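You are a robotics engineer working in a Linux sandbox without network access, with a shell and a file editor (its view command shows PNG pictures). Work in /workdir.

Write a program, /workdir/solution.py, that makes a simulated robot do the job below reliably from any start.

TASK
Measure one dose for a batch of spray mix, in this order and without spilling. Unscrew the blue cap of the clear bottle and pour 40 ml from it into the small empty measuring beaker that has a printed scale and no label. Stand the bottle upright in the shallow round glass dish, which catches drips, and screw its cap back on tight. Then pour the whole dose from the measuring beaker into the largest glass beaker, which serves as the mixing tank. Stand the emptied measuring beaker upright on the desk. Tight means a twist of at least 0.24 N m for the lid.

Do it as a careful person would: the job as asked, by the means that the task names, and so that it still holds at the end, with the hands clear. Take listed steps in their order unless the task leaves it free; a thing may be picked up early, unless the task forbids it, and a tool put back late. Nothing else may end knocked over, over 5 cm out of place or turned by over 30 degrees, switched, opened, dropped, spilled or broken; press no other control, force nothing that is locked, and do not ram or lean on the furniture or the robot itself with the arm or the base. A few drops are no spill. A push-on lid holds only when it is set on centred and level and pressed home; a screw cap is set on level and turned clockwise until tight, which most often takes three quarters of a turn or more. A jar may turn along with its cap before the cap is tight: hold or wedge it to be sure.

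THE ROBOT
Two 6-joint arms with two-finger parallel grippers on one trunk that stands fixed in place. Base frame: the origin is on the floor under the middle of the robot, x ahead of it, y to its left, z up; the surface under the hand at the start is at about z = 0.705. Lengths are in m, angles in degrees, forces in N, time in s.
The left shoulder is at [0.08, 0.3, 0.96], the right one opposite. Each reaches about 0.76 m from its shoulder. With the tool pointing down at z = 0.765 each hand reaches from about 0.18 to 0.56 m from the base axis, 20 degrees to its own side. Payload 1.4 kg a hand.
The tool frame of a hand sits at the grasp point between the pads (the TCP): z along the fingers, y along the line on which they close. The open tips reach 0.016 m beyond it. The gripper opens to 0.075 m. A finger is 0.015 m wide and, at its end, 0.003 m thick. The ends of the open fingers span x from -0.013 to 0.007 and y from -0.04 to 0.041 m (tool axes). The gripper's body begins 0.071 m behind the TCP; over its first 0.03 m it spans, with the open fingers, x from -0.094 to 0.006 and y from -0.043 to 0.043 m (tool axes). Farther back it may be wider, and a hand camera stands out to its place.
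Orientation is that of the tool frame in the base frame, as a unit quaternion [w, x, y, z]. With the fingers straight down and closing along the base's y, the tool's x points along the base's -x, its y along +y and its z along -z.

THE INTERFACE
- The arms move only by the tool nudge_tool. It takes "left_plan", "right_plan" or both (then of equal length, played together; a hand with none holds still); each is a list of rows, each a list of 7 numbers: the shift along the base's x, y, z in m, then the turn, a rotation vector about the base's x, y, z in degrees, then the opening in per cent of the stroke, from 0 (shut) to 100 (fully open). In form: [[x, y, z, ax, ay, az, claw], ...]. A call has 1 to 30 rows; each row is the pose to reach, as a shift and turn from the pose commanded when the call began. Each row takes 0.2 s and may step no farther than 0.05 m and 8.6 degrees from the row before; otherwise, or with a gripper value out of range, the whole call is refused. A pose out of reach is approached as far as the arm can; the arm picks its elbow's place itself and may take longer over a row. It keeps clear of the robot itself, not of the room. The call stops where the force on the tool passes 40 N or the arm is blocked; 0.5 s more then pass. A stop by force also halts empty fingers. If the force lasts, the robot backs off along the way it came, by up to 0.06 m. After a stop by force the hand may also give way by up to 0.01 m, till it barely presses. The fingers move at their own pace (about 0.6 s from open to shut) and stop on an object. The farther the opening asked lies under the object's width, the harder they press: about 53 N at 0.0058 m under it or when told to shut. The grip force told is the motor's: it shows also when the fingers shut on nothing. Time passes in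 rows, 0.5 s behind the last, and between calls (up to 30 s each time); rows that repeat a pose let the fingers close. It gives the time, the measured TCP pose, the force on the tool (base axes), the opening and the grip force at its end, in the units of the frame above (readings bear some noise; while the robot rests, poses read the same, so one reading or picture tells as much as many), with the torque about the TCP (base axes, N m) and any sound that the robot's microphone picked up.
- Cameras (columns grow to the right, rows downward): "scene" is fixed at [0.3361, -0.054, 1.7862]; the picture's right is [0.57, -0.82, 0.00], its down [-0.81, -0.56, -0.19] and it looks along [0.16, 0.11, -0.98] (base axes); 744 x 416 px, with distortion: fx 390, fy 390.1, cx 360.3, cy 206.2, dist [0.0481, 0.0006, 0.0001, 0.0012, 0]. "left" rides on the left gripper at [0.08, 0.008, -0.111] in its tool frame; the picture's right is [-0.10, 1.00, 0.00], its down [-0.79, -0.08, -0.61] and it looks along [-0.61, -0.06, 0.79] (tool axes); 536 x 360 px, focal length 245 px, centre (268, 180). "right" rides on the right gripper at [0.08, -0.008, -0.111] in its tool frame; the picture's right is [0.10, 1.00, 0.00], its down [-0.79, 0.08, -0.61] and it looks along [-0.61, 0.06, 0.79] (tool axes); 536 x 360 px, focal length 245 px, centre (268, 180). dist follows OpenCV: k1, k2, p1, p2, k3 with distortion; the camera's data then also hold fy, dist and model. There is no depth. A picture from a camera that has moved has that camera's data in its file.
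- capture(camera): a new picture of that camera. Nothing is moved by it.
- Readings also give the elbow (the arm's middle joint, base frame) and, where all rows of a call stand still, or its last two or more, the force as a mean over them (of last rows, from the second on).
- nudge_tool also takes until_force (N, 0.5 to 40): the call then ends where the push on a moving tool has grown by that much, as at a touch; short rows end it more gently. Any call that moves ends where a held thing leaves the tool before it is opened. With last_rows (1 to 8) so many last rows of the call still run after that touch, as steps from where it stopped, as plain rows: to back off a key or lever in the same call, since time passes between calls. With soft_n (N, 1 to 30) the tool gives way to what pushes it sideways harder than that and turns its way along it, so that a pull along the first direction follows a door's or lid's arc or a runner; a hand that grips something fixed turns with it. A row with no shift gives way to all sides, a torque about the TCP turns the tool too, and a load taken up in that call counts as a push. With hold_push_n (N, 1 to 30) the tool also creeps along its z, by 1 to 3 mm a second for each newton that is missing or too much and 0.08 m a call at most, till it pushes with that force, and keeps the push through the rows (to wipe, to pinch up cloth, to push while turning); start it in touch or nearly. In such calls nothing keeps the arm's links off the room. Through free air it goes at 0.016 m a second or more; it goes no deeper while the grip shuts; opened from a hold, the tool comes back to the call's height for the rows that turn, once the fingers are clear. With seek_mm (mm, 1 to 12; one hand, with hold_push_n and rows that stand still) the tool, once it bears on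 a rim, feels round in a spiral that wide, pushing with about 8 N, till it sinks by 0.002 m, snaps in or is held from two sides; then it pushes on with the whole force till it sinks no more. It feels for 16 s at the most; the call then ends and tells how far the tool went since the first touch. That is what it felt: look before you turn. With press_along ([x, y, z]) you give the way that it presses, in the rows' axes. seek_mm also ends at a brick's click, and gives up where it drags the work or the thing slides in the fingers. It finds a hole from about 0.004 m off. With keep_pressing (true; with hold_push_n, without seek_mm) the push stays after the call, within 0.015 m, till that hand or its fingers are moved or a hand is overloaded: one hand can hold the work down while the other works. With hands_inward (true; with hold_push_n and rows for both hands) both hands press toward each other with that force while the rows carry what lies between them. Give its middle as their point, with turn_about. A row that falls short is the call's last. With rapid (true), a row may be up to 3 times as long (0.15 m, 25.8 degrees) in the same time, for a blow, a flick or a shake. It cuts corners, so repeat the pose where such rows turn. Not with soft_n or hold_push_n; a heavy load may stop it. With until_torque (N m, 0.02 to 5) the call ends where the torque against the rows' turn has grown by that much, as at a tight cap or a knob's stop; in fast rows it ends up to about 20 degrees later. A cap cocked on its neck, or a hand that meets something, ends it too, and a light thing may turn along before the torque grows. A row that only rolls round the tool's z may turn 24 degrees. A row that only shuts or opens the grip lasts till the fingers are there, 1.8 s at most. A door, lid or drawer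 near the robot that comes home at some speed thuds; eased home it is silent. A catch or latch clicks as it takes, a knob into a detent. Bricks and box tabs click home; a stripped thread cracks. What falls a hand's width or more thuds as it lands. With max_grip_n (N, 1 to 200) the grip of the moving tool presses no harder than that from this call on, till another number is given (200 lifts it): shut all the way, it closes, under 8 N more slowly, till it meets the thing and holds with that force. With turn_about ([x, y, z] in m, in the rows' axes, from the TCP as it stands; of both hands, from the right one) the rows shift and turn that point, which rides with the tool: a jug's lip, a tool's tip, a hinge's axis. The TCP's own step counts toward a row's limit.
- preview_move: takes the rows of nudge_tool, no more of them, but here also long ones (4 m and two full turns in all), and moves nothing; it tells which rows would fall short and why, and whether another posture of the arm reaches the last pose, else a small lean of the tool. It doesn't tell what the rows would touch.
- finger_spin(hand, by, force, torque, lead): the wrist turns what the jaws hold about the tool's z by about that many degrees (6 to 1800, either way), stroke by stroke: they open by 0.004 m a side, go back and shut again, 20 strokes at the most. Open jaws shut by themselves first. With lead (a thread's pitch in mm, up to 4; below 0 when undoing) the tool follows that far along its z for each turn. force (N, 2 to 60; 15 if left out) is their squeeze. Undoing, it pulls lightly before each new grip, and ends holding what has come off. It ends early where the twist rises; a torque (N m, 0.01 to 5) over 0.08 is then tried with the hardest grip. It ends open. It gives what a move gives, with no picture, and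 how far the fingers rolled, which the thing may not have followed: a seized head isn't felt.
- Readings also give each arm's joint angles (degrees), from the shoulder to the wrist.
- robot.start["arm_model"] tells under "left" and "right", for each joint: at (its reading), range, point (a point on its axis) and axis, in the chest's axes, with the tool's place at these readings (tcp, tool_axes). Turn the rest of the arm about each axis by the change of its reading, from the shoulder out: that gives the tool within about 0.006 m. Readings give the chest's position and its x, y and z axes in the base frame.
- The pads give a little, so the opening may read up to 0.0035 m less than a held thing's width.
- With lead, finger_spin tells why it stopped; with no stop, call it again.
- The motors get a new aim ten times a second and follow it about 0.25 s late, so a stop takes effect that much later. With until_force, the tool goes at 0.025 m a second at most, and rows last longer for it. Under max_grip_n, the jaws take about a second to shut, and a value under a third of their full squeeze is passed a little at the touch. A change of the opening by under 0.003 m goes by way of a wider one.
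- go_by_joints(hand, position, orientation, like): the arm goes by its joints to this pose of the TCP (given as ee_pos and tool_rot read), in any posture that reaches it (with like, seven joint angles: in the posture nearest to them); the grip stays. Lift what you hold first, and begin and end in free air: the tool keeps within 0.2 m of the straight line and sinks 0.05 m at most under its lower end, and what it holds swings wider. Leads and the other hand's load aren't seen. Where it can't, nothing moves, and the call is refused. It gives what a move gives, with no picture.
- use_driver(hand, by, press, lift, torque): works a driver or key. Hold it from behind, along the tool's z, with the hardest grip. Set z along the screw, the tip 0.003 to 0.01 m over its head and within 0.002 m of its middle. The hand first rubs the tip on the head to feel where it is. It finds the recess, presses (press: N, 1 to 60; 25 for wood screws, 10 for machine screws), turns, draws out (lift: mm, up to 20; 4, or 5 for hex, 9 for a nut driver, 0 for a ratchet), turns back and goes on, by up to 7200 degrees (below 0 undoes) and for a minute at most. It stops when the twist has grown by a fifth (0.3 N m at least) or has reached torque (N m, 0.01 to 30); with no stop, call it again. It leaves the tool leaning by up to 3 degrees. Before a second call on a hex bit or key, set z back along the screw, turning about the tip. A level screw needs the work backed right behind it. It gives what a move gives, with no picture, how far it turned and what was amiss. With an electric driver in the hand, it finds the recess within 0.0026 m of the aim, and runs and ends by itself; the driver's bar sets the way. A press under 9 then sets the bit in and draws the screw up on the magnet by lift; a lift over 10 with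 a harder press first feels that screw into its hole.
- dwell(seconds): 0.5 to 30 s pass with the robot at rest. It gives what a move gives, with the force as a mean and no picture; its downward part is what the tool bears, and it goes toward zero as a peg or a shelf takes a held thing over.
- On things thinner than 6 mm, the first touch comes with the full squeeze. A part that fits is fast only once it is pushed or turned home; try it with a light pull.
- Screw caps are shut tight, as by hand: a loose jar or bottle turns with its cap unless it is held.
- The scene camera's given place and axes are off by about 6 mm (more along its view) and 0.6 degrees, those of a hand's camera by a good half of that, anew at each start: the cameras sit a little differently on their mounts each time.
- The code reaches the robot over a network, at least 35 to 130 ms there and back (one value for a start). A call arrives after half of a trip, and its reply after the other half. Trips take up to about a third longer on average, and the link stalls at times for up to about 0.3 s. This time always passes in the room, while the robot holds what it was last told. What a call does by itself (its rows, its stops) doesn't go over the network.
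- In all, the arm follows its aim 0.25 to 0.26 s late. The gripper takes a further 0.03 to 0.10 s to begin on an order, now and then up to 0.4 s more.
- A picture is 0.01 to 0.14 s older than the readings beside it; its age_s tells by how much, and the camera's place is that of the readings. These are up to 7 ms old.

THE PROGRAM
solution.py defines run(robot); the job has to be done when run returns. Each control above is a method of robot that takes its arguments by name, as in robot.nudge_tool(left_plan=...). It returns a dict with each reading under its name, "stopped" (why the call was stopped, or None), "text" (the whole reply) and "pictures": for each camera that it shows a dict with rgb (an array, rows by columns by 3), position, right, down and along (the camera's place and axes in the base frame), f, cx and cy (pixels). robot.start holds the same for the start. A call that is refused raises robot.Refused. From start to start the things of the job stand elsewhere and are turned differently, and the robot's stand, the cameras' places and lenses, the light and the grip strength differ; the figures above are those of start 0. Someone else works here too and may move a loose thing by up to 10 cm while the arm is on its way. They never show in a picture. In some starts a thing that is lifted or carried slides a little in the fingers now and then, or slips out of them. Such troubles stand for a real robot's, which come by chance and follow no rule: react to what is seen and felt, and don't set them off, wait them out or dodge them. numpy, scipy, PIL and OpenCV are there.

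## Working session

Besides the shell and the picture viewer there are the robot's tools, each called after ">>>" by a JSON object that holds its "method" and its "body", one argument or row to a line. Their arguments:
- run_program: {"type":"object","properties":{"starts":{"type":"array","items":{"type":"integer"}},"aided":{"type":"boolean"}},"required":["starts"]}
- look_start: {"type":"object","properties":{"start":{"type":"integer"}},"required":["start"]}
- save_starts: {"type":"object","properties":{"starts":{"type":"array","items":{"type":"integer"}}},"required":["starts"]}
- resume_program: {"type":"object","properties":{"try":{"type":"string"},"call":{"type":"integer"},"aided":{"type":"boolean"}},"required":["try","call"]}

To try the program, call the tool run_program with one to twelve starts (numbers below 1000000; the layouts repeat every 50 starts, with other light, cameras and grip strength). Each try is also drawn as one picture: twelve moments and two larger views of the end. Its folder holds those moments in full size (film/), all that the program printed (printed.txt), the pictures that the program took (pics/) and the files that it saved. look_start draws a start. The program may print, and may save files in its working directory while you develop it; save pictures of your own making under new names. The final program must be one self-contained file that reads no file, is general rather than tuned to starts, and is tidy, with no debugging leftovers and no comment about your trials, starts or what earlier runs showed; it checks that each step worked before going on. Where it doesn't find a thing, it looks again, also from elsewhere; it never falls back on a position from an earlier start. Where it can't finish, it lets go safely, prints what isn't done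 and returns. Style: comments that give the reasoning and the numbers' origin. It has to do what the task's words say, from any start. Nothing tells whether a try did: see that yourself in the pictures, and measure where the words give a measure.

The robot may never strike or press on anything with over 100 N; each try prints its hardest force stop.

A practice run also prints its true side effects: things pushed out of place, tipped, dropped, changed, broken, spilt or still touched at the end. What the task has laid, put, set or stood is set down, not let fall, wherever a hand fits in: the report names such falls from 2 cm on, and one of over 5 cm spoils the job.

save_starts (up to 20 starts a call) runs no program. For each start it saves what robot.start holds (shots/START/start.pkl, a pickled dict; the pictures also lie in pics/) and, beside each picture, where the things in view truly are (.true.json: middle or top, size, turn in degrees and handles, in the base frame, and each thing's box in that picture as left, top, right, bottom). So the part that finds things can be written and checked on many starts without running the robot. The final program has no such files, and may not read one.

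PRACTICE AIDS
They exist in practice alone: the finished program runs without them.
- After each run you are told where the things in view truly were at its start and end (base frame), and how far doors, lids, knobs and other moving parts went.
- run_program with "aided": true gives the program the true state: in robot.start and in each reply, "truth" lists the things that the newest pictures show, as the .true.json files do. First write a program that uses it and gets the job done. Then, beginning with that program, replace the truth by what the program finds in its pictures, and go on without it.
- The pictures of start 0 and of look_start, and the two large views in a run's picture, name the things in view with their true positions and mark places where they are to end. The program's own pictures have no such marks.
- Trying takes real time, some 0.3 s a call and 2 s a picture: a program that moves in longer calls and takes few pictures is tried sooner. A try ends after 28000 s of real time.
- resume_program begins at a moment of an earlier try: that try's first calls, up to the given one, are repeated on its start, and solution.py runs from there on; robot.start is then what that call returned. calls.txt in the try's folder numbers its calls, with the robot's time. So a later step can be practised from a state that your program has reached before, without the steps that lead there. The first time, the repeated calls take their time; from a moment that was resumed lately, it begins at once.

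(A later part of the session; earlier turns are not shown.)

```bash
cd /workdir; wc src/*.py dev/*.py; cat src/p1_geometry.py src/p2_vision.py
```

```text
   181    999   7262 src/p1_geometry.py
   449   3172  23944 src/p2_vision.py
   291   1772  13628 src/p3_motion.py
   730   4423  38622 src/p4_job.py
    69    398   2453 dev/base.py
    38    257   1561 dev/coll.py
    41    185   1478 dev/e1.py
    42    174   1450 dev/e2.py
    51    286   1948 dev/e3.py
    63    300   2339 dev/e4.py
   107    517   3916 dev/e5.py
   122    640   4635 dev/e6.py
   131    599   4878 dev/e7.py
    64    420   2935 dev/e8.py
    32     96   2187 dev/g1.py
    16     71   1274 dev/g2.py
    19     46    820 dev/kin.py
    13     42    677 dev/m1.py
    17     50    970 dev/m2.py
    10     35    698 dev/m3.py
    12     46    672 dev/m4.py
    94    357   5517 dev/mock.py
    15     57    847 dev/mont.py
    43    179   2939 dev/r1.py
    36    122   1245 dev/rec.py
     5     14    264 dev/rp.py
    15     39    846 dev/t1.py
    21     40   1231 dev/t10.py
    25     63   1081 dev/t11.py
    10     19    625 dev/t12.py
    15     28    839 dev/t13.py
    36    129   2576 dev/t14.py
    30     89   2073 dev/t15.py
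    24     69   1484 dev/t16.py
    20     52   1483 dev/t17.py
    19     52   1635 dev/t18.py
    13     32    964 dev/t19.py
     9     22    495 dev/t2.py
    11     47    714 dev/t20.py
    20    101   1118 dev/t21.py
    24     65   1506 dev/t22.py
    12     30    798 dev/t23.py
    11     25    780 dev/t24.py
    28    114   1936 dev/t25.py
    51    118   3230 dev/t26.py
     9     20    651 dev/t27.py
    18     64   1083 dev/t28.py
    24     47   1274 dev/t3.py
    17     59    941 dev/t4.py
    16     48    858 dev/t5.py
    25     62   1203 dev/t6.py
    28     45   1437 dev/t7.py
     6     10    648 dev/t8.py
    25     61   1278 dev/t9.py
    53    174   3129 dev/u.py
    20     86   1832 dev/u1.py
     7     13    309 dev/u2.py
     6     16    246 dev/v1.py
    10     37    733 dev/v10.py
     7     16    258 dev/v11.py
     9     46    798 dev/v12.py
    11     28    559 dev/v2.py
    11     29    571 dev/v3.py
     9     24    532 dev/v4.py
    10     21    475 dev/v5.py
     7     10    405 dev/v6.py
    14     70   1154 dev/v7.py
    12     71    994 dev/v8.py
    10     29    547 dev/v9.py
   136    863   5959 dev/vis0.py
   117    873   6308 dev/vis1.py
    52    372   2912 dev/vis2.py
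    33    260   1936 dev/vis3.py
    29    262   1444 dev/vis4.py
    93    650   5110 dev/wrap.py
   119    597   4433 dev/xlib.py
  4028  21354 204590 total
"""Measure 40 ml from the bottle into the measuring beaker, recap the bottle in the dish, tip the dose into the tank.

The right hand holds the bottle throughout. The left hand unscrews the cap, keeps it while its camera
watches the pour, screws it on again and then empties the measuring beaker. The cap needs both hands and
the dish usually lies beyond the left one, so the bottle is slid over in its dish for capping and slid back.

The pose readings are off by millimetres and degrees, but a hand's camera is fixed to its fingers, so every
fine step is aimed by that hand's own camera from close by. Lengths are in m and angles in degrees.
"""
import itertools

import cv2
import numpy as np
from scipy.ndimage import map_coordinates
from scipy.optimize import least_squares, minimize
from scipy.spatial.transform import Rotation

# ---------------------------------------------------------------------------------------------- geometry

DESK = 0.705
UP = np.array([0.0, 0.0, 1.0])
SIDE = {"left": -1.0, "right": 1.0}


def unit(v):
    return v / (np.linalg.norm(v) + 1e-12)


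def flat(v):
    return np.array([v[0], v[1], 0.0])


def on_desk(p):
    return np.array([p[0], p[1], DESK])


def apart(a, b):
    """Distance seen from above."""
    return float(np.hypot(a[0] - b[0], a[1] - b[1]))


def toward(azimuth):
    return np.array([np.cos(np.radians(azimuth)), np.sin(np.radians(azimuth)), 0.0])


def azimuth_of(v):
    return float(np.degrees(np.arctan2(v[1], v[0])))


def from_rotvec(v):
    return cv2.Rodrigues(np.radians(np.asarray(v, float)))[0]


def rotvec(R):
    return np.degrees(Rotation.from_matrix(R).as_rotvec())


def turn(axis, angle):
    return from_rotvec(np.asarray(axis, float) * angle)


def angle_between(a, b):
    return float(np.degrees(np.arccos(np.clip(unit(a) @ unit(b), -1, 1))))


def swing(a, b):
    """The smallest rotation that takes direction a to direction b."""
    return turn(unit(np.cross(a, b)), angle_between(a, b))


def circle(centre, axis, radius, count=48):
    a = unit(np.cross(axis, [0.3, 0.9, 0.1]))
    t = np.linspace(0, 2 * np.pi, count, endpoint=False)[:, None]
    return centre + radius * (np.cos(t) * a + np.sin(t) * np.cross(axis, a))


# ------------------------------------------------------------------------------------------ arm and room

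# Link lengths and joint ranges are those of robot.start["arm_model"], which is the same for every stand.
LEVEL_TOOL = np.array([[0.0, 0.0, 1.0], [0.0, 1.0, 0.0], [-1.0, 0.0, 0.0]])
UPPER_ARM, FOREARM, WRIST = 0.264, np.hypot(0.245, 0.06), 0.074
FOREARM_BEND = np.degrees(np.arctan2(0.06, 0.245))
WRIST_TO_TCP = np.array([0.044, 0.0, 0.1663])
# The elbow is straight at 14 degrees; its lower limit here leaves some reach for making up for sag.
JOINT_LOW = np.array([-148.0, -88.0, 20.0, -88.0, 2.0, -118.0])
JOINT_HIGH = np.array([173.0, 118.0, 175.0, 88.0, 178.0, 118.0])
STROKE = 0.075


def arm_base(hand):
    return np.array([0.06, -0.3 * SIDE[hand], 0.96])


def bearing(hand, p):
    return azimuth_of(p - arm_base(hand))


def tool_frame(heading, lean, camera_up=False):
    """The fingers point along the heading, lean from straight down and close horizontally."""
    R = turn(UP, heading) @ turn([0, 1, 0], 90 - lean) @ LEVEL_TOOL
    return R @ np.diag([-1.0, -1.0, 1.0]) if camera_up else R


def joints_for(hand, p, R):
    """The six joint angles for a tool pose, or None beyond the arm's length."""
    side = SIDE[hand]
    wrist = p - R @ WRIST_TO_TCP - arm_base(hand)
    yaw = azimuth_of(wrist)
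    M = turn(UP, -yaw) @ R @ LEVEL_TOOL.T
    pitch = (np.degrees(np.arctan2(-M[2, 0], M[0, 0])) + 135) % 360 - 45
    out = np.hypot(wrist[0], wrist[1]) - 0.02 - WRIST * np.sin(np.radians(pitch))
    up = wrist[2] - WRIST * np.cos(np.radians(pitch))
    cosine = (out ** 2 + up ** 2 - UPPER_ARM ** 2 - FOREARM ** 2) / (2 * UPPER_ARM * FOREARM)
    if abs(cosine) > 1:
        return None
    bend = np.arccos(cosine)
    shoulder = np.degrees(np.arctan2(out, up) - np.arctan2(FOREARM * np.sin(bend), UPPER_ARM + FOREARM * cosine))
    elbow = np.degrees(bend) + FOREARM_BEND
    sway, roll = np.degrees([np.arcsin(np.clip(M[1, 0], -1, 1)), np.arctan2(-M[1, 2], M[1, 1])])
    return np.array([side * yaw, shoulder, elbow, pitch - shoulder - elbow, 90 - side * sway, side * roll])


def arm_points(hand, q):
    """The elbow, the forearm's crook and the two wrist joints."""
    outward = toward(SIDE[hand] * q[0])
    angles = np.radians([q[1], q[1] + q[2] - 90, q[1] + q[2], q[1] + q[2] + q[3]])[:, None]
    links = np.array([[UPPER_ARM], [0.06], [0.245], [WRIST]]) * (np.sin(angles) * outward + np.cos(angles) * UP)
    return arm_base(hand) + 0.02 * outward + np.cumsum(links, 0)


def pose_for(hand, q):
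    side = SIDE[hand]
    R = (turn(UP, side * q[0]) @ turn([0, 1, 0], q[1] + q[2] + q[3] - 90) @ turn(UP, side * (90 - q[4]))
         @ turn([1, 0, 0], side * q[5]) @ LEVEL_TOOL)
    return arm_points(hand, q)[3] + R @ WRIST_TO_TCP, R


# The gripper as balls (x, y, z, radius in the tool frame), after the given spans of fingers, body and camera.
FINGER_BALLS = np.array([(-0.003, 0.002, 0.010, 0.007), (-0.008, 0.004, -0.010, 0.010), (-0.005, 0.009, -0.030, 0.011),
                         (-0.025, 0.007, -0.030, 0.010), (-0.008, 0.016, -0.055, 0.014), (-0.040, 0.014, -0.055, 0.014)])
BODY_BALLS = np.array([(x, y, -0.083, 0.012) for x in (-0.006, -0.03, -0.058, -0.082) for y in (-0.031, -0.01, 0.01, 0.031)]
                      + [(-0.044, 0, z, 0.034) for z in (-0.11, -0.138, -0.166)])
CAMERA_BALLS = np.array([(0.086, 0.008, -0.119, 0.021), (0.055, 0.008, -0.125, 0.01), (0.03, 0.008, -0.13, 0.01)])
LINK_RADIUS = 0.047


def placed(balls, p, R):
    return np.c_[p + balls[:, :3] @ R.T, balls[:, 3]]


def arm_balls(hand, q, p, R, opening):
    finger = FINGER_BALLS + [0, opening / 2, 0, 0]
    gripper = np.vstack([finger, finger * [1, -1, 1, 1], BODY_BALLS, CAMERA_BALLS * [1, -SIDE[hand], 1, 1]])
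    elbow, crook, first, second = arm_points(hand, q)
    links = np.vstack([elbow, crook + np.linspace(0, 1, 7)[:, None] * (first - crook), (first + second) / 2])
    return np.vstack([placed(gripper, p, R), np.c_[links, np.full(len(links), LINK_RADIUS)]])


def gap_to_balls(a, b):
    return float((np.linalg.norm(a[:, None, :3] - b[:, :3], axis=2) - a[:, None, 3] - b[:, 3]).min())


def gap_to_posts(balls, posts):
    """Posts are upright cylinders on the desk: rows of x, y, radius and the height of the top."""
    side = np.linalg.norm(balls[:, None, :2] - posts[:, :2], axis=2) - posts[:, 2]
    over = balls[:, None, 2] - posts[:, 3]
    distance = np.where((side > 0) & (over > 0), np.hypot(side, over), np.maximum(side, over))
    return float((distance - balls[:, None, 3]).min())


def roomiest(options, room, enough=0.03, least=0.004):
    """Of (dislike, option) pairs the one whose room, counted up to enough, most exceeds its dislike (both in m)."""
    best, best_value = None, -np.inf
    for dislike, option in sorted(options, key=lambda pair: pair[0]):
        if enough - dislike <= best_value:
            break
        gap = min(room(option), enough)
        if gap >= least and gap - dislike > best_value:
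            best, best_value = option, gap - dislike
    return best


# ------------------------------------------------------------------------------------------------ vision

class View:
    """A picture with its camera."""

    def __init__(self, picture, position=None, axes=None):
        self.rgb = np.asarray(picture["rgb"]).astype(np.float32)
        self.position = np.array(picture["position"], float) if position is None else position
        self.axes = square_up([picture["right"], picture["down"], picture["along"]]) if axes is None else axes
        self.f = float(picture["f"])
        self.K = np.array([[self.f, 0, picture["cx"]], [0, picture.get("fy", self.f), picture["cy"]], [0, 0, 1.0]])
        self.dist = np.array(picture.get("dist", np.zeros(5)), float)

    def pixels(self, points):
        c = (np.asarray(points, float) - self.position) @ self.axes.T
        x, y = (c[..., k] / np.maximum(c[..., 2], 1e-3) for k in (0, 1))
        k1, k2, p1, p2, k3 = self.dist
        r2 = np.minimum(x * x + y * y, 4.0)
        grow = 1 + r2 * (k1 + r2 * (k2 + r2 * k3))
        x, y = x * grow + 2 * p1 * x * y + p2 * (r2 + 2 * x * x), y * grow + p1 * (r2 + 2 * y * y) + 2 * p2 * x * y
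        return np.stack([x * self.K[0, 0] + self.K[0, 2], y * self.K[1, 1] + self.K[1, 2]], -1) - 0.5

    def ray(self, pixel):
        x, y = cv2.undistortPoints(np.array([[pixel]], float) + 0.5, self.K, self.dist)[0, 0]
        return unit(np.array([x, y, 1.0]) @ self.axes)

    def at_height(self, pixel, z):
        ray = self.ray(pixel)
        return self.position + ray * (z - self.position[2]) / min(ray[2], -1e-3)

    def scale(self, point):
        """Pixels per metre at this point."""
        return self.f / max((point - self.position) @ self.axes[2], 0.03)

    def circle(self, centre, axis, radius, count=48):
        """The pixels of a circle and their outward normals."""
        px = self.pixels(circle(centre, axis, radius, count))
        along = np.roll(px, -1, 0) - np.roll(px, 1, 0)
        normal = np.c_[along[:, 1], -along[:, 0]] / (np.linalg.norm(along, axis=1, keepdims=True) + 1e-9)
        return px, normal * np.sign(((px - px.mean(0)) * normal).sum())


def square_up(axes):
    u, _, vt = np.linalg.svd(np.array(axes, float))
    return u @ vt


def sample(image, px):
    return map_coordinates(image, [px[..., 1], px[..., 0]], order=1)


def grid(reach, step):
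    return np.mgrid[-reach:reach + step / 2:step, -reach:reach + step / 2:step].reshape(2, -1).T


def leaning(angles):
    """The upright direction, turned about x and y."""
    return from_rotvec([angles[0], angles[1], 0]) @ UP


# The hand cameras as given: place and axes in the tool frame, and the lens.
CAMERA_PLACE = {hand: np.array([0.08, -0.008 * side, -0.111]) for hand, side in SIDE.items()}
CAMERA_AXES = {hand: square_up([(0.098 * side, 0.995, 0), (-0.787, 0.078 * side, -0.612), (-0.609, 0.060 * side, 0.791)])
               for hand, side in SIDE.items()}
HAND_FOCAL, HAND_CENTRE = 244.7, np.array([268.0, 180.0])
# The two open finger tips in the right hand's picture: where they lie, and their outlines from there (pixels).
TIP_PIXELS = np.array([(200.0, 147.0), (334.0, 157.0)])
TIP_OUTLINES = np.array([
    [(-27.3, 26), (-15.7, 14), (-6.3, 3), (-3.8, 0), (-1.8, -3.3), (2.2, -3.3), (3.9, 0), (4.7, 12), (3.4, 26)],
    [(-7.7, 26), (-7.4, 14), (-4.7, 3), (-3.8, 0), (-2.0, -3.3), (1.9, -3.3), (3.9, 0), (9.6, 8), (22.8, 26)]])
TIP_MIDDLE, TIP_SPAN = np.array([0.0052, 0.0, 0.0118]), 0.078


def camera_place(hand, pictures):
    """Where the camera really sits on the tool, from where it sees its own open finger tips.

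    Pictures with different backgrounds are summed, as only the dark fingers stay put in them.
    """
    slopes = []
    for picture in pictures:
        grey = np.log(np.asarray(picture["rgb"], np.float32).max(2) + 12)
        slopes.append(np.gradient(cv2.GaussianBlur(grey[:, ::-1] if hand == "left" else grey, (0, 0), 0.8)))
    tips = []
    for corners, tip in zip(TIP_OUTLINES, TIP_PIXELS):
        sides = [(a, b - a, np.ceil(np.linalg.norm(b - a))) for a, b in zip(corners[:-1], corners[1:])]
        points = np.array([a + d * t / n for a, d, n in sides for t in np.arange(0.5, n)])
        normals = np.array([unit(np.array([d[1], -d[0]])) for _, d, n in sides for _ in range(int(n))])
        for reach, step in ((24, 1.0), (1, 0.1)):
            tries = tip + grid(reach, step)
            at = tries[:, None] + points
            rise = np.array([sample(gx, at) * normals[:, 0] + sample(gy, at) * normals[:, 1] for gy, gx in slopes])
            tip = tries[np.tanh(rise / 0.25).sum((0, 2)).argmax()]
        tips.append(tip + 0.5 - HAND_CENTRE)
    tips = np.array(tips[::-1]) * [-1, 1] if hand == "left" else np.array(tips)
    rays = np.c_[tips / HAND_FOCAL, [1, 1]] @ CAMERA_AXES[hand]
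    rays /= np.hypot(rays[:, 0], rays[:, 2])[:, None]
    seen = rays * TIP_SPAN / (rays[1, 1] - rays[0, 1])
    if np.linalg.norm((seen[1] - seen[0])[[0, 2]]) > 0.002:  # not a mirrored pair, so not the fingers
        return CAMERA_PLACE[hand]
    return TIP_MIDDLE - seen.mean(0)


def in_plain_view(hand, p, R, points):
    """Whether the hand's camera shows these points well inside its picture and beside its half-shut fingers."""
    c = ((points - p) @ R - CAMERA_PLACE[hand]) @ CAMERA_AXES[hand].T
< truncated lines 366-434 >
... self.maps = view, {}

    @staticmethod
    def response(look, field, nx, ny):
        """Contrast across the expected line counts, contrast along it speaks for something else."""
        if look == STEP:
            across, along = field[0] * nx + field[1] * ny, field[0] * ny - field[1] * nx
        else:
            across = field[0] * nx * nx + 2 * field[1] * nx * ny + field[2] * ny * ny
            along = field[0] + field[2] - across
        return across / (1 + np.abs(across) + np.abs(along) * (4 if look == DARK_LINE else 2))

    def score(self, name, foot, axis=UP):
        px, normal, looks = outline(self.view, name, foot, axis)
        total = 0.0
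        for look in np.unique(looks):
            field = [sample(image, px[looks == look]) for image in self.fields[look]]
            total += self.response(look, field, *normal[looks == look].T).sum()
        return total / len(px)

    def best_shift(self, name, foot, reach):
        """The best score as the outline is shifted by up to reach pixels, and the foot and axis that go with it."""
        view = self.view
        px, normal, looks = outline(view, name, foot)
        height, width = view.rgb.shape[:2]
        total = np.zeros((2 * reach + 1,) * 2, np.float32)
        ways = np.round(np.arctan2(normal[:, 1], normal[:, 0]) * 8 / np.pi).astype(int) % np.where(looks == STEP, 16, 8)
        for (u, v), way, look in zip(np.round(px).astype(int).tolist(), ways.tolist(), looks.tolist()):
            if -reach < u < width + reach and -reach < v < height + reach:
                if (way, look) not in self.maps:
                    nx, ny = toward(22.5 * way)[:2].astype(np.float32)
                    self.maps[way, look] = np.pad(self.response(look, self.fields[look], nx, ny), self.PAD)
                u, v = u + self.PAD - reach, v + self.PAD - reach
                total += self.maps[way, look][v:v + 2 * reach + 1, u:u + 2 * reach + 1]
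        v, u = np.unravel_index(total.argmax(), total.shape)
        # A shift in the picture is a turn about the camera, which leans the thing as well.
        rim = foot + UP * OUTLINES[name]["circles"][0][1]
        about = swing(rim - view.position, view.ray(view.pixels(rim) + [u - reach, v - reach]))
        return total[v, u] / len(px), view.position + about @ (foot - view.position), about @ UP

    def search(self, name, places, reach):
        """Scores, feet and axes within reach pixels of the places, the best first."""
        return sorted((self.best_shift(name, foot, reach) for foot in places), key=lambda fit: -fit[0])

    def refine(self, name, foot, axis):
        """Score, foot and axis of the best fit nearby. The dish is too low to show its axis."""
        height = OUTLINES[name]["circles"][0][1]
        rim, lean = foot + height * axis, np.degrees([-axis[1], axis[0]])
        sight = rim - self.view.position
        across = unit(np.cross(sight, [0.3, 0.2, 0.93]))
        # Each unknown moves the outline by about a pixel.
        basis = np.array([across, np.cross(unit(sight), across), sight / 0.05]) / self.view.scale(rim)

        def pose(v):
            axis = leaning(lean + 2 * v[3:] if len(v) > 3 else lean)
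            return rim + v[:3] @ basis - height * axis, axis
        v = np.zeros(3 if name == "dish" else 5)
        for step in (1.5, 0.6):
            options = dict(initial_simplex=np.vstack([v, v + step * np.eye(len(v))]), xatol=0.05, fatol=5e-4)
            v = minimize(lambda w: 0.0012 * (w[3:] ** 2).sum() - self.score(name, *pose(w)), v,
                         method="Nelder-Mead", options=options).x
        return (self.score(name, *pose(v)), *pose(v))

    def find(self, name, near, radius):
        """The best fit within the radius, for a hand's camera: it may look 8 degrees (35 pixels) off its reading."""
        places = [near + [x, y, 0] for x, y in grid(radius + 0.015, 0.015) if np.hypot(x, y) < radius + 0.02]
        fits = []
        for _, foot, axis in self.search(name, places, 35):
            if len(fits) < 5 and all(np.linalg.norm(foot - other) > 0.003 or angle_between(axis, lean) > 3 for other, lean in fits):
                fits.append((foot, axis))
        return max((self.refine(name, *fit) for fit in fits), key=lambda fit: fit[0])

    def bottle_axis(self, neck):
        """The direction from the bottle's foot to its neck, which shows how far the camera's reading leans."""
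        def value(angles):
            return self.score("bottle", neck - RING_HEIGHT * leaning(angles), leaning(angles)) - 0.0003 * (angles @ angles)
        angles = np.zeros(2)
        for reach, step in ((7, 1.0), (0.75, 0.25)):
            angles = max(angles + grid(reach, step), key=value)
        return leaning(angles)


# The bottle's neck bears a thin blue ring, by which it is aimed at. Heights are from the bottle's foot.
RING_RADIUS, RING_HEIGHT, MOUTH_HEIGHT, MOUTH_RADIUS = 0.0152, 0.1165, 0.133, 0.013
CAP_RADIUS = 0.017
CAP_TIGHT, CAP_LOOSE = 0.0115, 0.0155  # the cap's middle over the ring, screwed home and just resting
CAP_ALONE = [(0.016, 0.008), (CAP_RADIUS, 0.007), (CAP_RADIUS, -0.008)]  # radius and height from its middle
CAP_WITH_RING = CAP_ALONE + [(0.0165, -0.0125)]


def blueness(rgb):
    return (rgb[..., 2] - np.maximum(rgb[..., 0], rgb[..., 1])) / (rgb[..., 2] + 25.0)


def blue_excess(rgb):
    return rgb[..., 2] - 0.5 * (rgb[..., 0] + rgb[..., 1])


def outside_hull(corners, points):
    """How far each point lies outside the convex hull of the corners."""
    hull = corners[cv2.convexHull(corners.astype(np.float32), returnPoints=False)[:, 0]]
    edge = np.roll(hull, -1, 0) - hull
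    normal = np.c_[edge[:, 1], -edge[:, 0]] / (np.linalg.norm(edge, axis=1, keepdims=True) + 1e-9)
    normal *= -np.sign(((hull.mean(0) - hull) * normal).sum())
    return (points @ normal.T - (hull * normal).sum(1)).max(1)


def blue_blobs(view, z):
    """The places of round blue patches that have the cap's size if they lie at this height, the likeliest first."""
    mask = cv2.morphologyEx((blueness(view.rgb) > 0.25).astype(np.uint8), cv2.MORPH_OPEN, np.ones((5, 5)))
    _, _, stats, middles = cv2.connectedComponentsWithStats(mask)
    blobs = []
    for (_, _, width, height, area), middle in zip(stats[1:], middles[1:]):
        place = view.at_height(middle, z)
        size = np.sqrt(area / np.pi) / view.scale(place) / CAP_RADIUS
        if 0.65 < size < 1.6 and area > 0.45 * max(width, height) ** 2:
            blobs.append((abs(np.log(size)), place))
    return [place for _, place in sorted(blobs, key=lambda blob: blob[0])]


def cap_edge(view, blob, margin):
    """Points on the convex outline of a blue patch and of blue within margin pixels of it, to a part of a pixel."""
    close = cv2.distanceTransform((~blob).astype(np.uint8), cv2.DIST_L2, 3) < margin
    mask = ((blueness(view.rgb) > 0.25) & close).astype(np.uint8)
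    contours = cv2.findContours(mask, cv2.RETR_EXTERNAL, cv2.CHAIN_APPROX_NONE)[0]
    edge = np.vstack([contour[:, 0] for contour in contours if len(contour) > 15]).astype(float)
    edge = edge[outside_hull(edge, edge) > -1.2]
    normal = np.array([outside_hull(edge, edge + d) - outside_hull(edge, edge - d) for d in 3 * np.eye(2)]).T
    normal /= np.linalg.norm(normal, axis=1, keepdims=True) + 1e-9
    steps = np.arange(-2.0, 3.6, 0.25)
    profile = sample(blue_excess(view.rgb), edge[:, None] + steps[:, None] * normal[:, None])
    inner, outer = profile[:, :5].max(1), profile[:, -3:].mean(1)
    share = np.clip((profile - outer[:, None]) / np.maximum(inner - outer, 1)[:, None], 0, 1)
    offset = steps[0] + 0.25 * (np.maximum.accumulate(share[:, ::-1], 1).sum(1) - 0.5)
    inside = np.all((edge > 4) & (edge < np.array(mask.shape[::-1]) - 5), axis=1)
    return (edge + offset[:, None] * normal)[inside & (inner - outer > 15)]


def fit_cap(view, near, radius, shape, axis=UP):
    """The middle of the cap if it shows within the radius, from its outline; its size gives its range."""
    mask = cv2.morphologyEx((blueness(view.rgb) > 0.25).astype(np.uint8), cv2.MORPH_OPEN, np.ones((5, 5)))
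    _, labels, stats, middles = cv2.connectedComponentsWithStats(mask)
    fits = []
    for label in np.flatnonzero(stats[1:, 4] > 150) + 1:
        size = np.sqrt(stats[label, 4] / np.pi)
        ray = view.ray(middles[label])
        middle = view.position + ray * view.f * CAP_RADIUS / size / (ray @ view.axes[2])
        if apart(middle, near) > radius + 0.05 or abs(middle[2] - near[2]) > 0.06:
            continue
        edge = cap_edge(view, labels == label, 0.45 * size if shape is CAP_WITH_RING else 2)
        if len(edge) < 30:
            continue

        def miss(centre):
            return outside_hull(view.pixels(np.vstack([circle(centre + z * axis, axis, r) for r, z in shape])), edge)
        for slack in (3.0, 0.7):
            middle = least_squares(miss, middle, loss="cauchy", f_scale=slack, x_scale=0.001).x
        error = np.median(np.abs(miss(middle)))
        if error < 0.03 * size and apart(middle, near) < radius and abs(middle[2] - near[2]) < 0.03:
            fits.append((error / size, middle))
    return min(fits, key=lambda fit: fit[0])[1] if fits else None


def fit_ring(view, near, radius, axis=UP, under_cap=False):
    """The middle of the neck's ring if it shows within the radius. Under the cap only its near side shows."""
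    blue = np.clip(blue_excess(view.rgb), 0, None) * (blueness(view.rgb) > 0.08)
    scale = view.scale(near)
    width = max(3.5, 0.0032 * scale)
    offsets = circle(np.zeros(3), axis, 1.0)
    shown = offsets @ unit(flat(view.position - near)) > (-0.3 if under_cap else -2)
    # A thin line, unlike the cap or the label, is bluer than what lies on both sides of it.
    px, normal = (part[shown] for part in view.circle(near, axis, RING_RADIUS))
    smooth = cv2.GaussianBlur(blue, (0, 0), 0.25 * width)
    shifts = grid(int(radius * scale), max(1, int(0.35 * width)))
    line = [sample(smooth, shifts[:, None] + px + k * width * normal) for k in (-1, 0, 1)]
    shift = shifts[np.tanh((line[1] - np.maximum(line[0], line[2])).clip(0) / 15).sum(1).argmax()]
    middle = view.position + view.ray(view.pixels(near) + shift) * np.linalg.norm(near - view.position)
    steps = np.linspace(-width, width, 21)
    for _ in range(5):
        px, normal = view.circle(middle, axis, RING_RADIUS)
        profile = sample(blue, px[:, None] + steps[:, None] * normal[:, None])
        peak = profile.max(1)
        seen = shown & (peak > 14) & (np.maximum(profile[:, 0], profile[:, -1]) < 0.7 * peak)
        if seen.sum() < 12:
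            return None
        weight = np.clip(profile - 0.2 * peak[:, None], 0, None)[seen]
        target = px[seen] + normal[seen] * (weight @ steps / weight.sum(1))[:, None]

        def miss(centre, start=middle):
            across = ((view.pixels(circle(centre, axis, RING_RADIUS))[seen] - target) * normal[seen]).sum(1)
            return np.r_[across, (centre - start) / 0.01]
        fit = least_squares(miss, middle, loss="cauchy", f_scale=0.115 * width, x_scale=0.001)
        middle = fit.x
    share = np.sum(np.abs(fit.fun[:-3]) < 0.25 * width) / shown.sum()
    return middle if share > 0.45 and np.linalg.norm(middle - near) < radius + 0.01 else None


def snap(image, px, normal, ridge):
    """Moves points along their normals onto the nearest ridge or rise of the image; gives them with weights."""
    steps = np.arange(-2.0, 2.1, 0.25)

    def at(offset):
        return sample(image, px[:, None] + (steps + offset)[:, None] * normal[:, None])
    strength = at(0) - 0.5 * (at(2.5) + at(-2.5)) if ridge else at(1) - at(-1)
    peak = strength.max(1)
    weight = np.clip(strength - 0.6 * peak[:, None], 1e-9, None)
    found = (strength[:, 0] < peak) & (strength[:, -1] < peak)
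    trust = np.clip(peak / max(np.percentile(peak, 70), 1e-6), 0, 1) * found
    return px + normal * (weight @ steps / weight.sum(1))[:, None], normal, trust


class Gauge:
    """Reads how much liquid is in the measuring beaker, through a camera that stays where it saw it empty."""
    RIM_RADIUS, RIM_HEIGHT = OUTLINES["beaker"]["circles"][0][:2]
    SURFACE_RADIUS = 0.0235
    FLOOR_DEPTH = 0.0685  # under the rim
    ML_PER_M = 1e6 * np.pi * 0.0240 ** 2  # the beaker's bore

    def __init__(self, view, foot, axis):
        self.view = view
        self.pose = np.r_[foot + self.RIM_HEIGHT * axis, np.degrees([-axis[1], axis[0]])]
        bluish = cv2.GaussianBlur(tint(view.rgb), (0, 0), 0.7)
        for _ in range(3):
            self.rim_edge = snap(bluish, *self.circle(self.pose), ridge=True)
            self.pose = self.fit(self.pose)
        self.empty = None
        self.zero(view)

    @property
    def rim(self):
        return self.pose[:3]

    @property
    def axis(self):
        return leaning(self.pose[3:])

    def zero(self, view):
        self.empty = cv2.GaussianBlur(np.log(view.rgb[..., 0] + 12), (0, 0), 0.6)

    def circle(self, pose, depth=None):
        axis = leaning(pose[3:5])
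        if depth is None:
            return self.view.circle(pose[:3], axis, self.RIM_RADIUS, 72)
        return self.view.circle(pose[:3] - depth * axis, axis, self.SURFACE_RADIUS, 72)

    def fit(self, start, surface_edge=None):
        """The rim's middle, the two angles of the axis and, given the surface's edge, its depth."""
        def miss(pose):
            pairs = [(self.circle(pose)[0], self.rim_edge)]
            if surface_edge is not None:
                pairs.append((self.circle(pose, pose[5])[0], surface_edge))
            across = [((px - target) * normal).sum(1) * trust for px, (target, normal, trust) in pairs]
            return np.concatenate(across + [(pose[:3] - start[:3]) / 0.005, 0.3 * (pose[3:5] - start[3:5])])
        return least_squares(miss, start, loss="soft_l1", f_scale=0.25, x_scale=[1e-3, 1e-3, 1e-3, 1, 1, 1e-3][:len(start)]).x

    def read(self, view):
        """The volume in ml, and how clearly the surface shows (0 to 1)."""
        red = cv2.GaussianBlur(np.log(view.rgb[..., 0] + 12), (0, 0), 0.6)
        change = red - self.empty
        change -= np.median(change)
        # Against the empty beaker the surface is darker inside its edge than outside, calm or rippled.
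        depths = np.arange(0.02, self.FLOOR_DEPTH, 0.0004)
        px, normal = (np.array(part) for part in zip(*(self.circle(self.pose, depth) for depth in depths)))
        rise = sample(change, px + 1.5 * normal) - sample(change, px - 1.0 * normal)
        scores = np.tanh(rise / 0.1).mean(1)
        depth, clearness = depths[scores.argmax()], float(scores.max())
        if clearness < 0.2:
            return 0.0, clearness
        pose = np.r_[self.pose, depth]
        for _ in range(3):
            pose = self.fit(pose, snap(change, *self.circle(pose, pose[5]), ridge=False))
        if abs(pose[5] - depth) < 0.002:
            depth = pose[5]
        return (self.FLOOR_DEPTH - depth) * self.ML_PER_M, clearness
```

```bash
cd /workdir; cat src/p3_motion.py
```

```text
# ------------------------------------------------------------------------------------------------ motion

class Trouble(Exception):
    """A step did not work; it may be tried again."""


def blend(a, b, share):
    return a[0] + share * (b[0] - a[0]), from_rotvec(share * rotvec(b[1] @ a[1].T)) @ a[1]


def strides(a, b, step, angle):
    """How many steps of this length or angle lie between two poses."""
    return max(np.linalg.norm(b[0] - a[0]) / step, np.linalg.norm(rotvec(b[1] @ a[1].T)) / angle, 1e-6)


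def paced(path, step, angle):
    """One pose for each row along a path; the first and last rows are short, so that nothing sloshes or swings."""
    marks = np.cumsum([0] + [strides(a, b, step, angle) for a, b in zip(path, path[1:])])
    lengths = np.ones(int(np.ceil(marks[-1])) + (marks[-1] > 2))
    lengths[[0, -1]] = 0.5
    poses = []
    for mark in np.cumsum(lengths) * marks[-1] / lengths.sum():
        k = min(np.searchsorted(marks, mark), len(path) - 1)
        poses.append(blend(path[k - 1], path[k], (mark - marks[k - 1]) / (marks[k] - marks[k - 1])))
    return poses


def raised(pose, height):
    return pose[0] + height * UP, pose[1]


# Each thing as a stack of cylinders (radius, height of the top), and its width where it is gripped.
STACKS = {"bottle": [(0.033, 0.085), (0.025, 0.105), (0.018, 0.137)], "beaker": [(0.028, 0.072)],
          "tank": [(0.048, 0.125)], "dish": [(0.044, 0.014)], "cap": [(0.017, 0.016)]}
WIDTHS = {"bottle": 0.066, "beaker": 0.051, "cap": 0.034}


class Held:
    """A thing in the fingers: the middle of its foot and its axis, in the tool frame."""

    def __init__(self, name, pose, foot):
        self.name, self.heading, self.upright = name, azimuth_of(pose[1][:, 2]), pose[1]
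        self.foot, self.axis = (foot - pose[0]) @ pose[1], UP @ pose[1]
        balls, low = [], 0.0
        for radius, top in STACKS[name]:
            for height in np.linspace(low + 0.008, top - 0.008, int((top - low) / 0.025) + 1):
                balls += [(*point, 0.008) for point in circle(self.foot + height * self.axis, self.axis, radius - 0.007, 8)]
            low = top
        self.balls = np.array(balls)

    def standing(self, foot, heading):
        """The tool pose in which it is upright with its foot there."""
        R = turn(UP, heading - self.heading) @ swing(self.upright @ self.axis, UP) @ self.upright
        return foot - R @ self.foot, R

    def pouring(self, lip, heading, azimuth, tilt, height, radius):
        """The tool pose in which it is tipped toward the azimuth, with the lowest point of its mouth at the lip."""
        p, R = self.standing(-height * UP - radius * toward(azimuth), heading)
        tip = turn(toward(azimuth + 90), tilt)
        return lip + tip @ p, tip @ R


class Arm:
    """One arm. Its soft joints trail their command, so each move is given from where the hand is read to be."""

    def __init__(self, robot, hand, readings):
        self.robot, self.hand, self.readings = robot, hand, readings
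        self.camera = CAMERA_PLACE[hand]
        self.plumb = np.eye(3)  # from the tool's frame as read to the true one, as far as a picture has shown it
        self.claw = 100.0
        self.held = None
        self.aim = self.pose

    @property
    def pose(self):
        w, x, y, z = self.readings[self.hand + "_tool_rot"]
        return np.array(self.readings[self.hand + "_ee_pos"]), Rotation.from_quat([x, y, z, w]).as_matrix() @ self.plumb

    @property
    def heading(self):
        return azimuth_of(self.pose[1][:, 2])

    @property
    def opening(self):
        return self.readings[self.hand + "_opening"]

    def held_point(self, height=0.0):
        """Where the point of the held thing's axis at this height over its foot is."""
        p, R = self.pose
        return p + R @ (self.held.foot + height * self.held.axis)

    def view(self, picture):
        p, R = self.pose
        return View(picture, p + R @ self.camera, CAMERA_AXES[self.hand] @ R.T)

    def look(self):
        return self.view(self.robot.capture(camera=self.hand)["pictures"][self.hand])

    def set_plumb(self, axis, point):
        """Takes an axis that was seen for truly upright; gives where a point seen with it then lies."""
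        p, R = self.pose
        fix = swing(axis, UP)
        change = R.T @ fix @ R
        self.plumb, self.aim = self.plumb @ change, (self.aim[0], self.aim[1] @ change)
        return p + fix @ (point - p)

    def rows(self, poses, start):
        return [[*map(float, p - start[0]), *map(float, rotvec(R @ start[1].T)), float(self.claw)] for p, R in poses]

    def book(self, reply, start, end):
        """Notes a call's outcome; tells whether it was stopped."""
        self.readings.update(reply)
        self.aim = self.pose if reply["stopped"] else (self.aim[0] + end[0] - start[0], end[1] @ start[1].T @ self.aim[1])
        if self.held and self.opening < WIDTHS[self.held.name] - 0.008:
            name, self.lost_at, self.held = self.held.name, self.held_point(), None
            raise Slipped(self, name)
        return bool(reply["stopped"])

    def play(self, poses, may_stop=False, **options):
        """One row for each pose; tells whether the rows were stopped."""
        start = self.pose
        for first in range(0, len(poses), 30):
            part = poses[first:first + 30]
            reply = self.robot.nudge_tool(**{self.hand + "_plan": self.rows(part, start)}, **options)
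            stopped = self.book(reply, start, part[-1])
            if "hold_push_n" in options:
                self.aim = self.pose
            if stopped and not may_stop:
                raise Trouble(f"the {self.hand} arm was stopped: {reply['stopped']}")
            if stopped:
                return True
            start = part[-1]
        return False

    def follow(self, path, step=0.04, angle=8.0, **options):
        return self.play(paced([self.pose] + path, step, angle), **options)

    def shift(self, by, step=0.015):
        p, R = self.pose
        self.follow([(p + by, R)], step)

    def settle(self, pose, within=0.002, tries=3, step=0.02):
        """Goes to a pose, and makes up for what the joints then lack."""
        for _ in range(tries):
            if strides(self.pose, pose, within, 500 * within) < 1:
                break
            self.follow([pose], step, 6.0)

    def wait(self, seconds):
        """The call itself adds half a second."""
        self.play([self.pose] * max(1, round((seconds - 0.5) / 0.2)))

    def relax(self, sag):
        """Commands the pose that the hand is in, so that it neither presses nor springs when it lets go."""
        p, R = self.pose
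        self.follow([(2 * p - self.aim[0] + sag * UP, R @ self.aim[1].T @ R)], 0.02)

    def open(self, claw=100.0):
        self.held, self.claw = None, claw
        self.play([self.pose])

    def shut_on(self, name, foot, **options):
        """The pads give, so the opening may read up to 0.0035 less than the thing's width."""
        self.claw = 0.0
        self.play([self.pose], **options)
        if not -0.006 < self.opening - WIDTHS[name] < 0.004:
            width = self.opening
            self.open()
            raise Trouble(f"the {self.hand} hand shut to {width:.3f} m, not on the {name}")
        p, R = self.pose
        self.held = Held(name, (p, R), foot - R[:, 1] * ((foot - p) @ R[:, 1]))  # the fingers centre it

    def lift(self, height):
        """The joints take up their friction and the load before the hand rises, so it needs a second go."""
        self.settle(raised(self.pose, height), 0.006, 2, 0.015)

    def lower_to_touch(self, expected):
        """Lowers the hand to about the expected height, and on until it stays behind its command."""
        p, R = self.pose
        self.settle((np.r_[p[:2], expected + 0.010], R), 0.003, 2, 0.012)
        behind = 0.0
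        for _ in range(9):
            z = self.pose[0][2]
            self.play([(np.r_[p[:2], z - 0.006], R)])
            moved = z - self.pose[0][2]
            behind = behind + 0.006 - moved if moved < 0.003 else 0.0
            if behind > (0.009 if z < expected + 0.008 else 0.02):
                return
        raise Trouble(f"the {self.held.name} met nothing to stand on")


class Slipped(Trouble):
    def __init__(self, arm, name):
        super().__init__(f"the {name} slipped out of the {arm.hand} hand")
        self.arm, self.name = arm, name


class Desk:
    """What stands where, and how much room a pose of an arm has among it."""
    # Other lab things stand behind those of the job, none of the nearer ones higher than a small beaker.
    CLUTTER_TOP = DESK + 0.075
    # A tall cabinet stands right of the work, 0.3 m beyond the things and at least this far from the robot.
    WALL_Y = -0.62

    def __init__(self, arms):
        self.arms = arms
        self.feet = {}
        self.front, self.back, self.wall = 0.25, 0.55, self.WALL_Y

    def posts(self, ignore=(), **moved):
        held = [arm.held.name for arm in self.arms.values() if arm.held]
        feet = {**{name: foot for name, foot in self.feet.items() if name not in held}, **moved}
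        return np.array([(9.0, 9.0, 0.0, 0.0)] + [(*foot[:2], radius, DESK + top) for name, foot in feet.items()
                                                 if name not in ignore for radius, top in STACKS[name]])

    @staticmethod
    def balls(arm, pose, opening=None):
        """The arm's balls and the angle that its joints have to spare; no balls out of reach."""
        q = joints_for(arm.hand, *pose)
        if q is None:
            return None, -99.0
        balls = arm_balls(arm.hand, q, *pose, arm.opening if opening is None else opening)
        return balls, float(np.min([q - JOINT_LOW, JOINT_HIGH - q]))

    def other_arm(self, arm, poses=None):
        other = self.arms["left" if arm.hand == "right" else "right"]
        parts = [self.balls(other, pose)[0] for pose in poses or [other.pose]]
        parts += [placed(other.held.balls, *pose) for pose in poses or [other.pose] if other.held]
        return np.vstack([part for part in parts if part is not None] + [[9.0, 9.0, 9.0, 0.0]])

    def room(self, arm, poses, posts, other, opening=None, held=None, load_posts=None):
        """The least gap at any of the poses; a degree to spare in a joint counts as 4 mm."""
        return min(self.gaps(arm, poses, posts, other, opening, held, load_posts))

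    def gaps(self, arm, poses, posts, other, opening=None, held=None, load_posts=None):
        held = held or arm.held
        for pose in poses:
            balls, spare = self.balls(arm, pose, opening)
            if spare < 0:
                yield -0.1
                return
            x, y, z, r = balls.T
            gaps = [0.004 * spare, gap_to_posts(balls, posts), gap_to_balls(balls, other),
                    (z - r).min() - DESK + 0.012,  # the desk's height is known better than any place on it
                    (y - r).min() - self.wall,
                    (np.maximum(self.back - x, z - self.CLUTTER_TOP) - r).min() + 0.01,
                    (np.max([x - 0.11, np.abs(y) - 0.2, z - 0.98], axis=0) - r).min()]  # the trunk
            if held:
                load = placed(held.balls, *pose)
                gaps += [gap_to_posts(load, posts if load_posts is None else load_posts), gap_to_balls(load, other)]
            yield min(gaps)

    def route(self, arm, goal):
        """The roomiest of the direct way and of detours over and around things. A vessel is kept upright."""
        start, posts, other = arm.pose, self.posts(), self.other_arm(arm)
        keep_upright = arm.held is not None and arm.held.name != "cap"

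        def leg(a, b):
            shares = np.linspace(0, 1, int(strides(a, b, 0.025, 12.0)) + 2)[1:]
            ends = [joints_for(arm.hand, *pose) for pose in (a, b)]
            if keep_upright or ends[0] is None or ends[1] is None:
                return [blend(a, b, share) for share in shares]
            return [pose_for(arm.hand, ends[0] + share * (ends[1] - ends[0])) for share in shares]

        def path(stops):
            return [pose for a, b in zip([start] + stops, stops + [goal]) for pose in leg(a, b)]
        tight = [(end[0], 0.03 - max(self.room(arm, [end], posts, other), -0.01)) for end in (start, goal)]

        def room(stops):
            # Next to an end that is itself close to something, no more room can be asked for than it has.
            poses = path(stops)
            return min(gap + max(0.0, *(lack - 0.4 * np.linalg.norm(pose[0] - end) for end, lack in tight))
                       for pose, gap in zip(poses, self.gaps(arm, poses, posts, other)))
        middle, options = blend(start, goal, 0.5), [(0.0, [])]
        for up in (0.04, 0.08, 0.13, 0.18):
            top = max(start[0][2], goal[0][2]) + up - 0.04
            options += [(0.002 + 0.02 * up, [raised(middle, up)]),
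                        (0.003 + 0.02 * up, [raised(end, top - end[0][2]) for end in (start, goal)])]
        for azimuth, by, up in itertools.product(range(0, 360, 60), (0.07, 0.14), (0.0, 0.08)):
            options.append((0.003 + 0.03 * (by + up), [(middle[0] + by * toward(azimuth) + up * UP, middle[1])]))
        stops = roomiest(options, room, least=0.008)
        if stops is None:
            raise Trouble(f"the {arm.hand} hand has no clear way")
        return path(stops)

    def travel(self, arm, goal):
        """An open vessel goes at half the pace."""
        careful = arm.held is not None and arm.held.name != "cap"
        arm.follow(self.route(arm, goal), 0.025 if careful else 0.045, 8.0)
```

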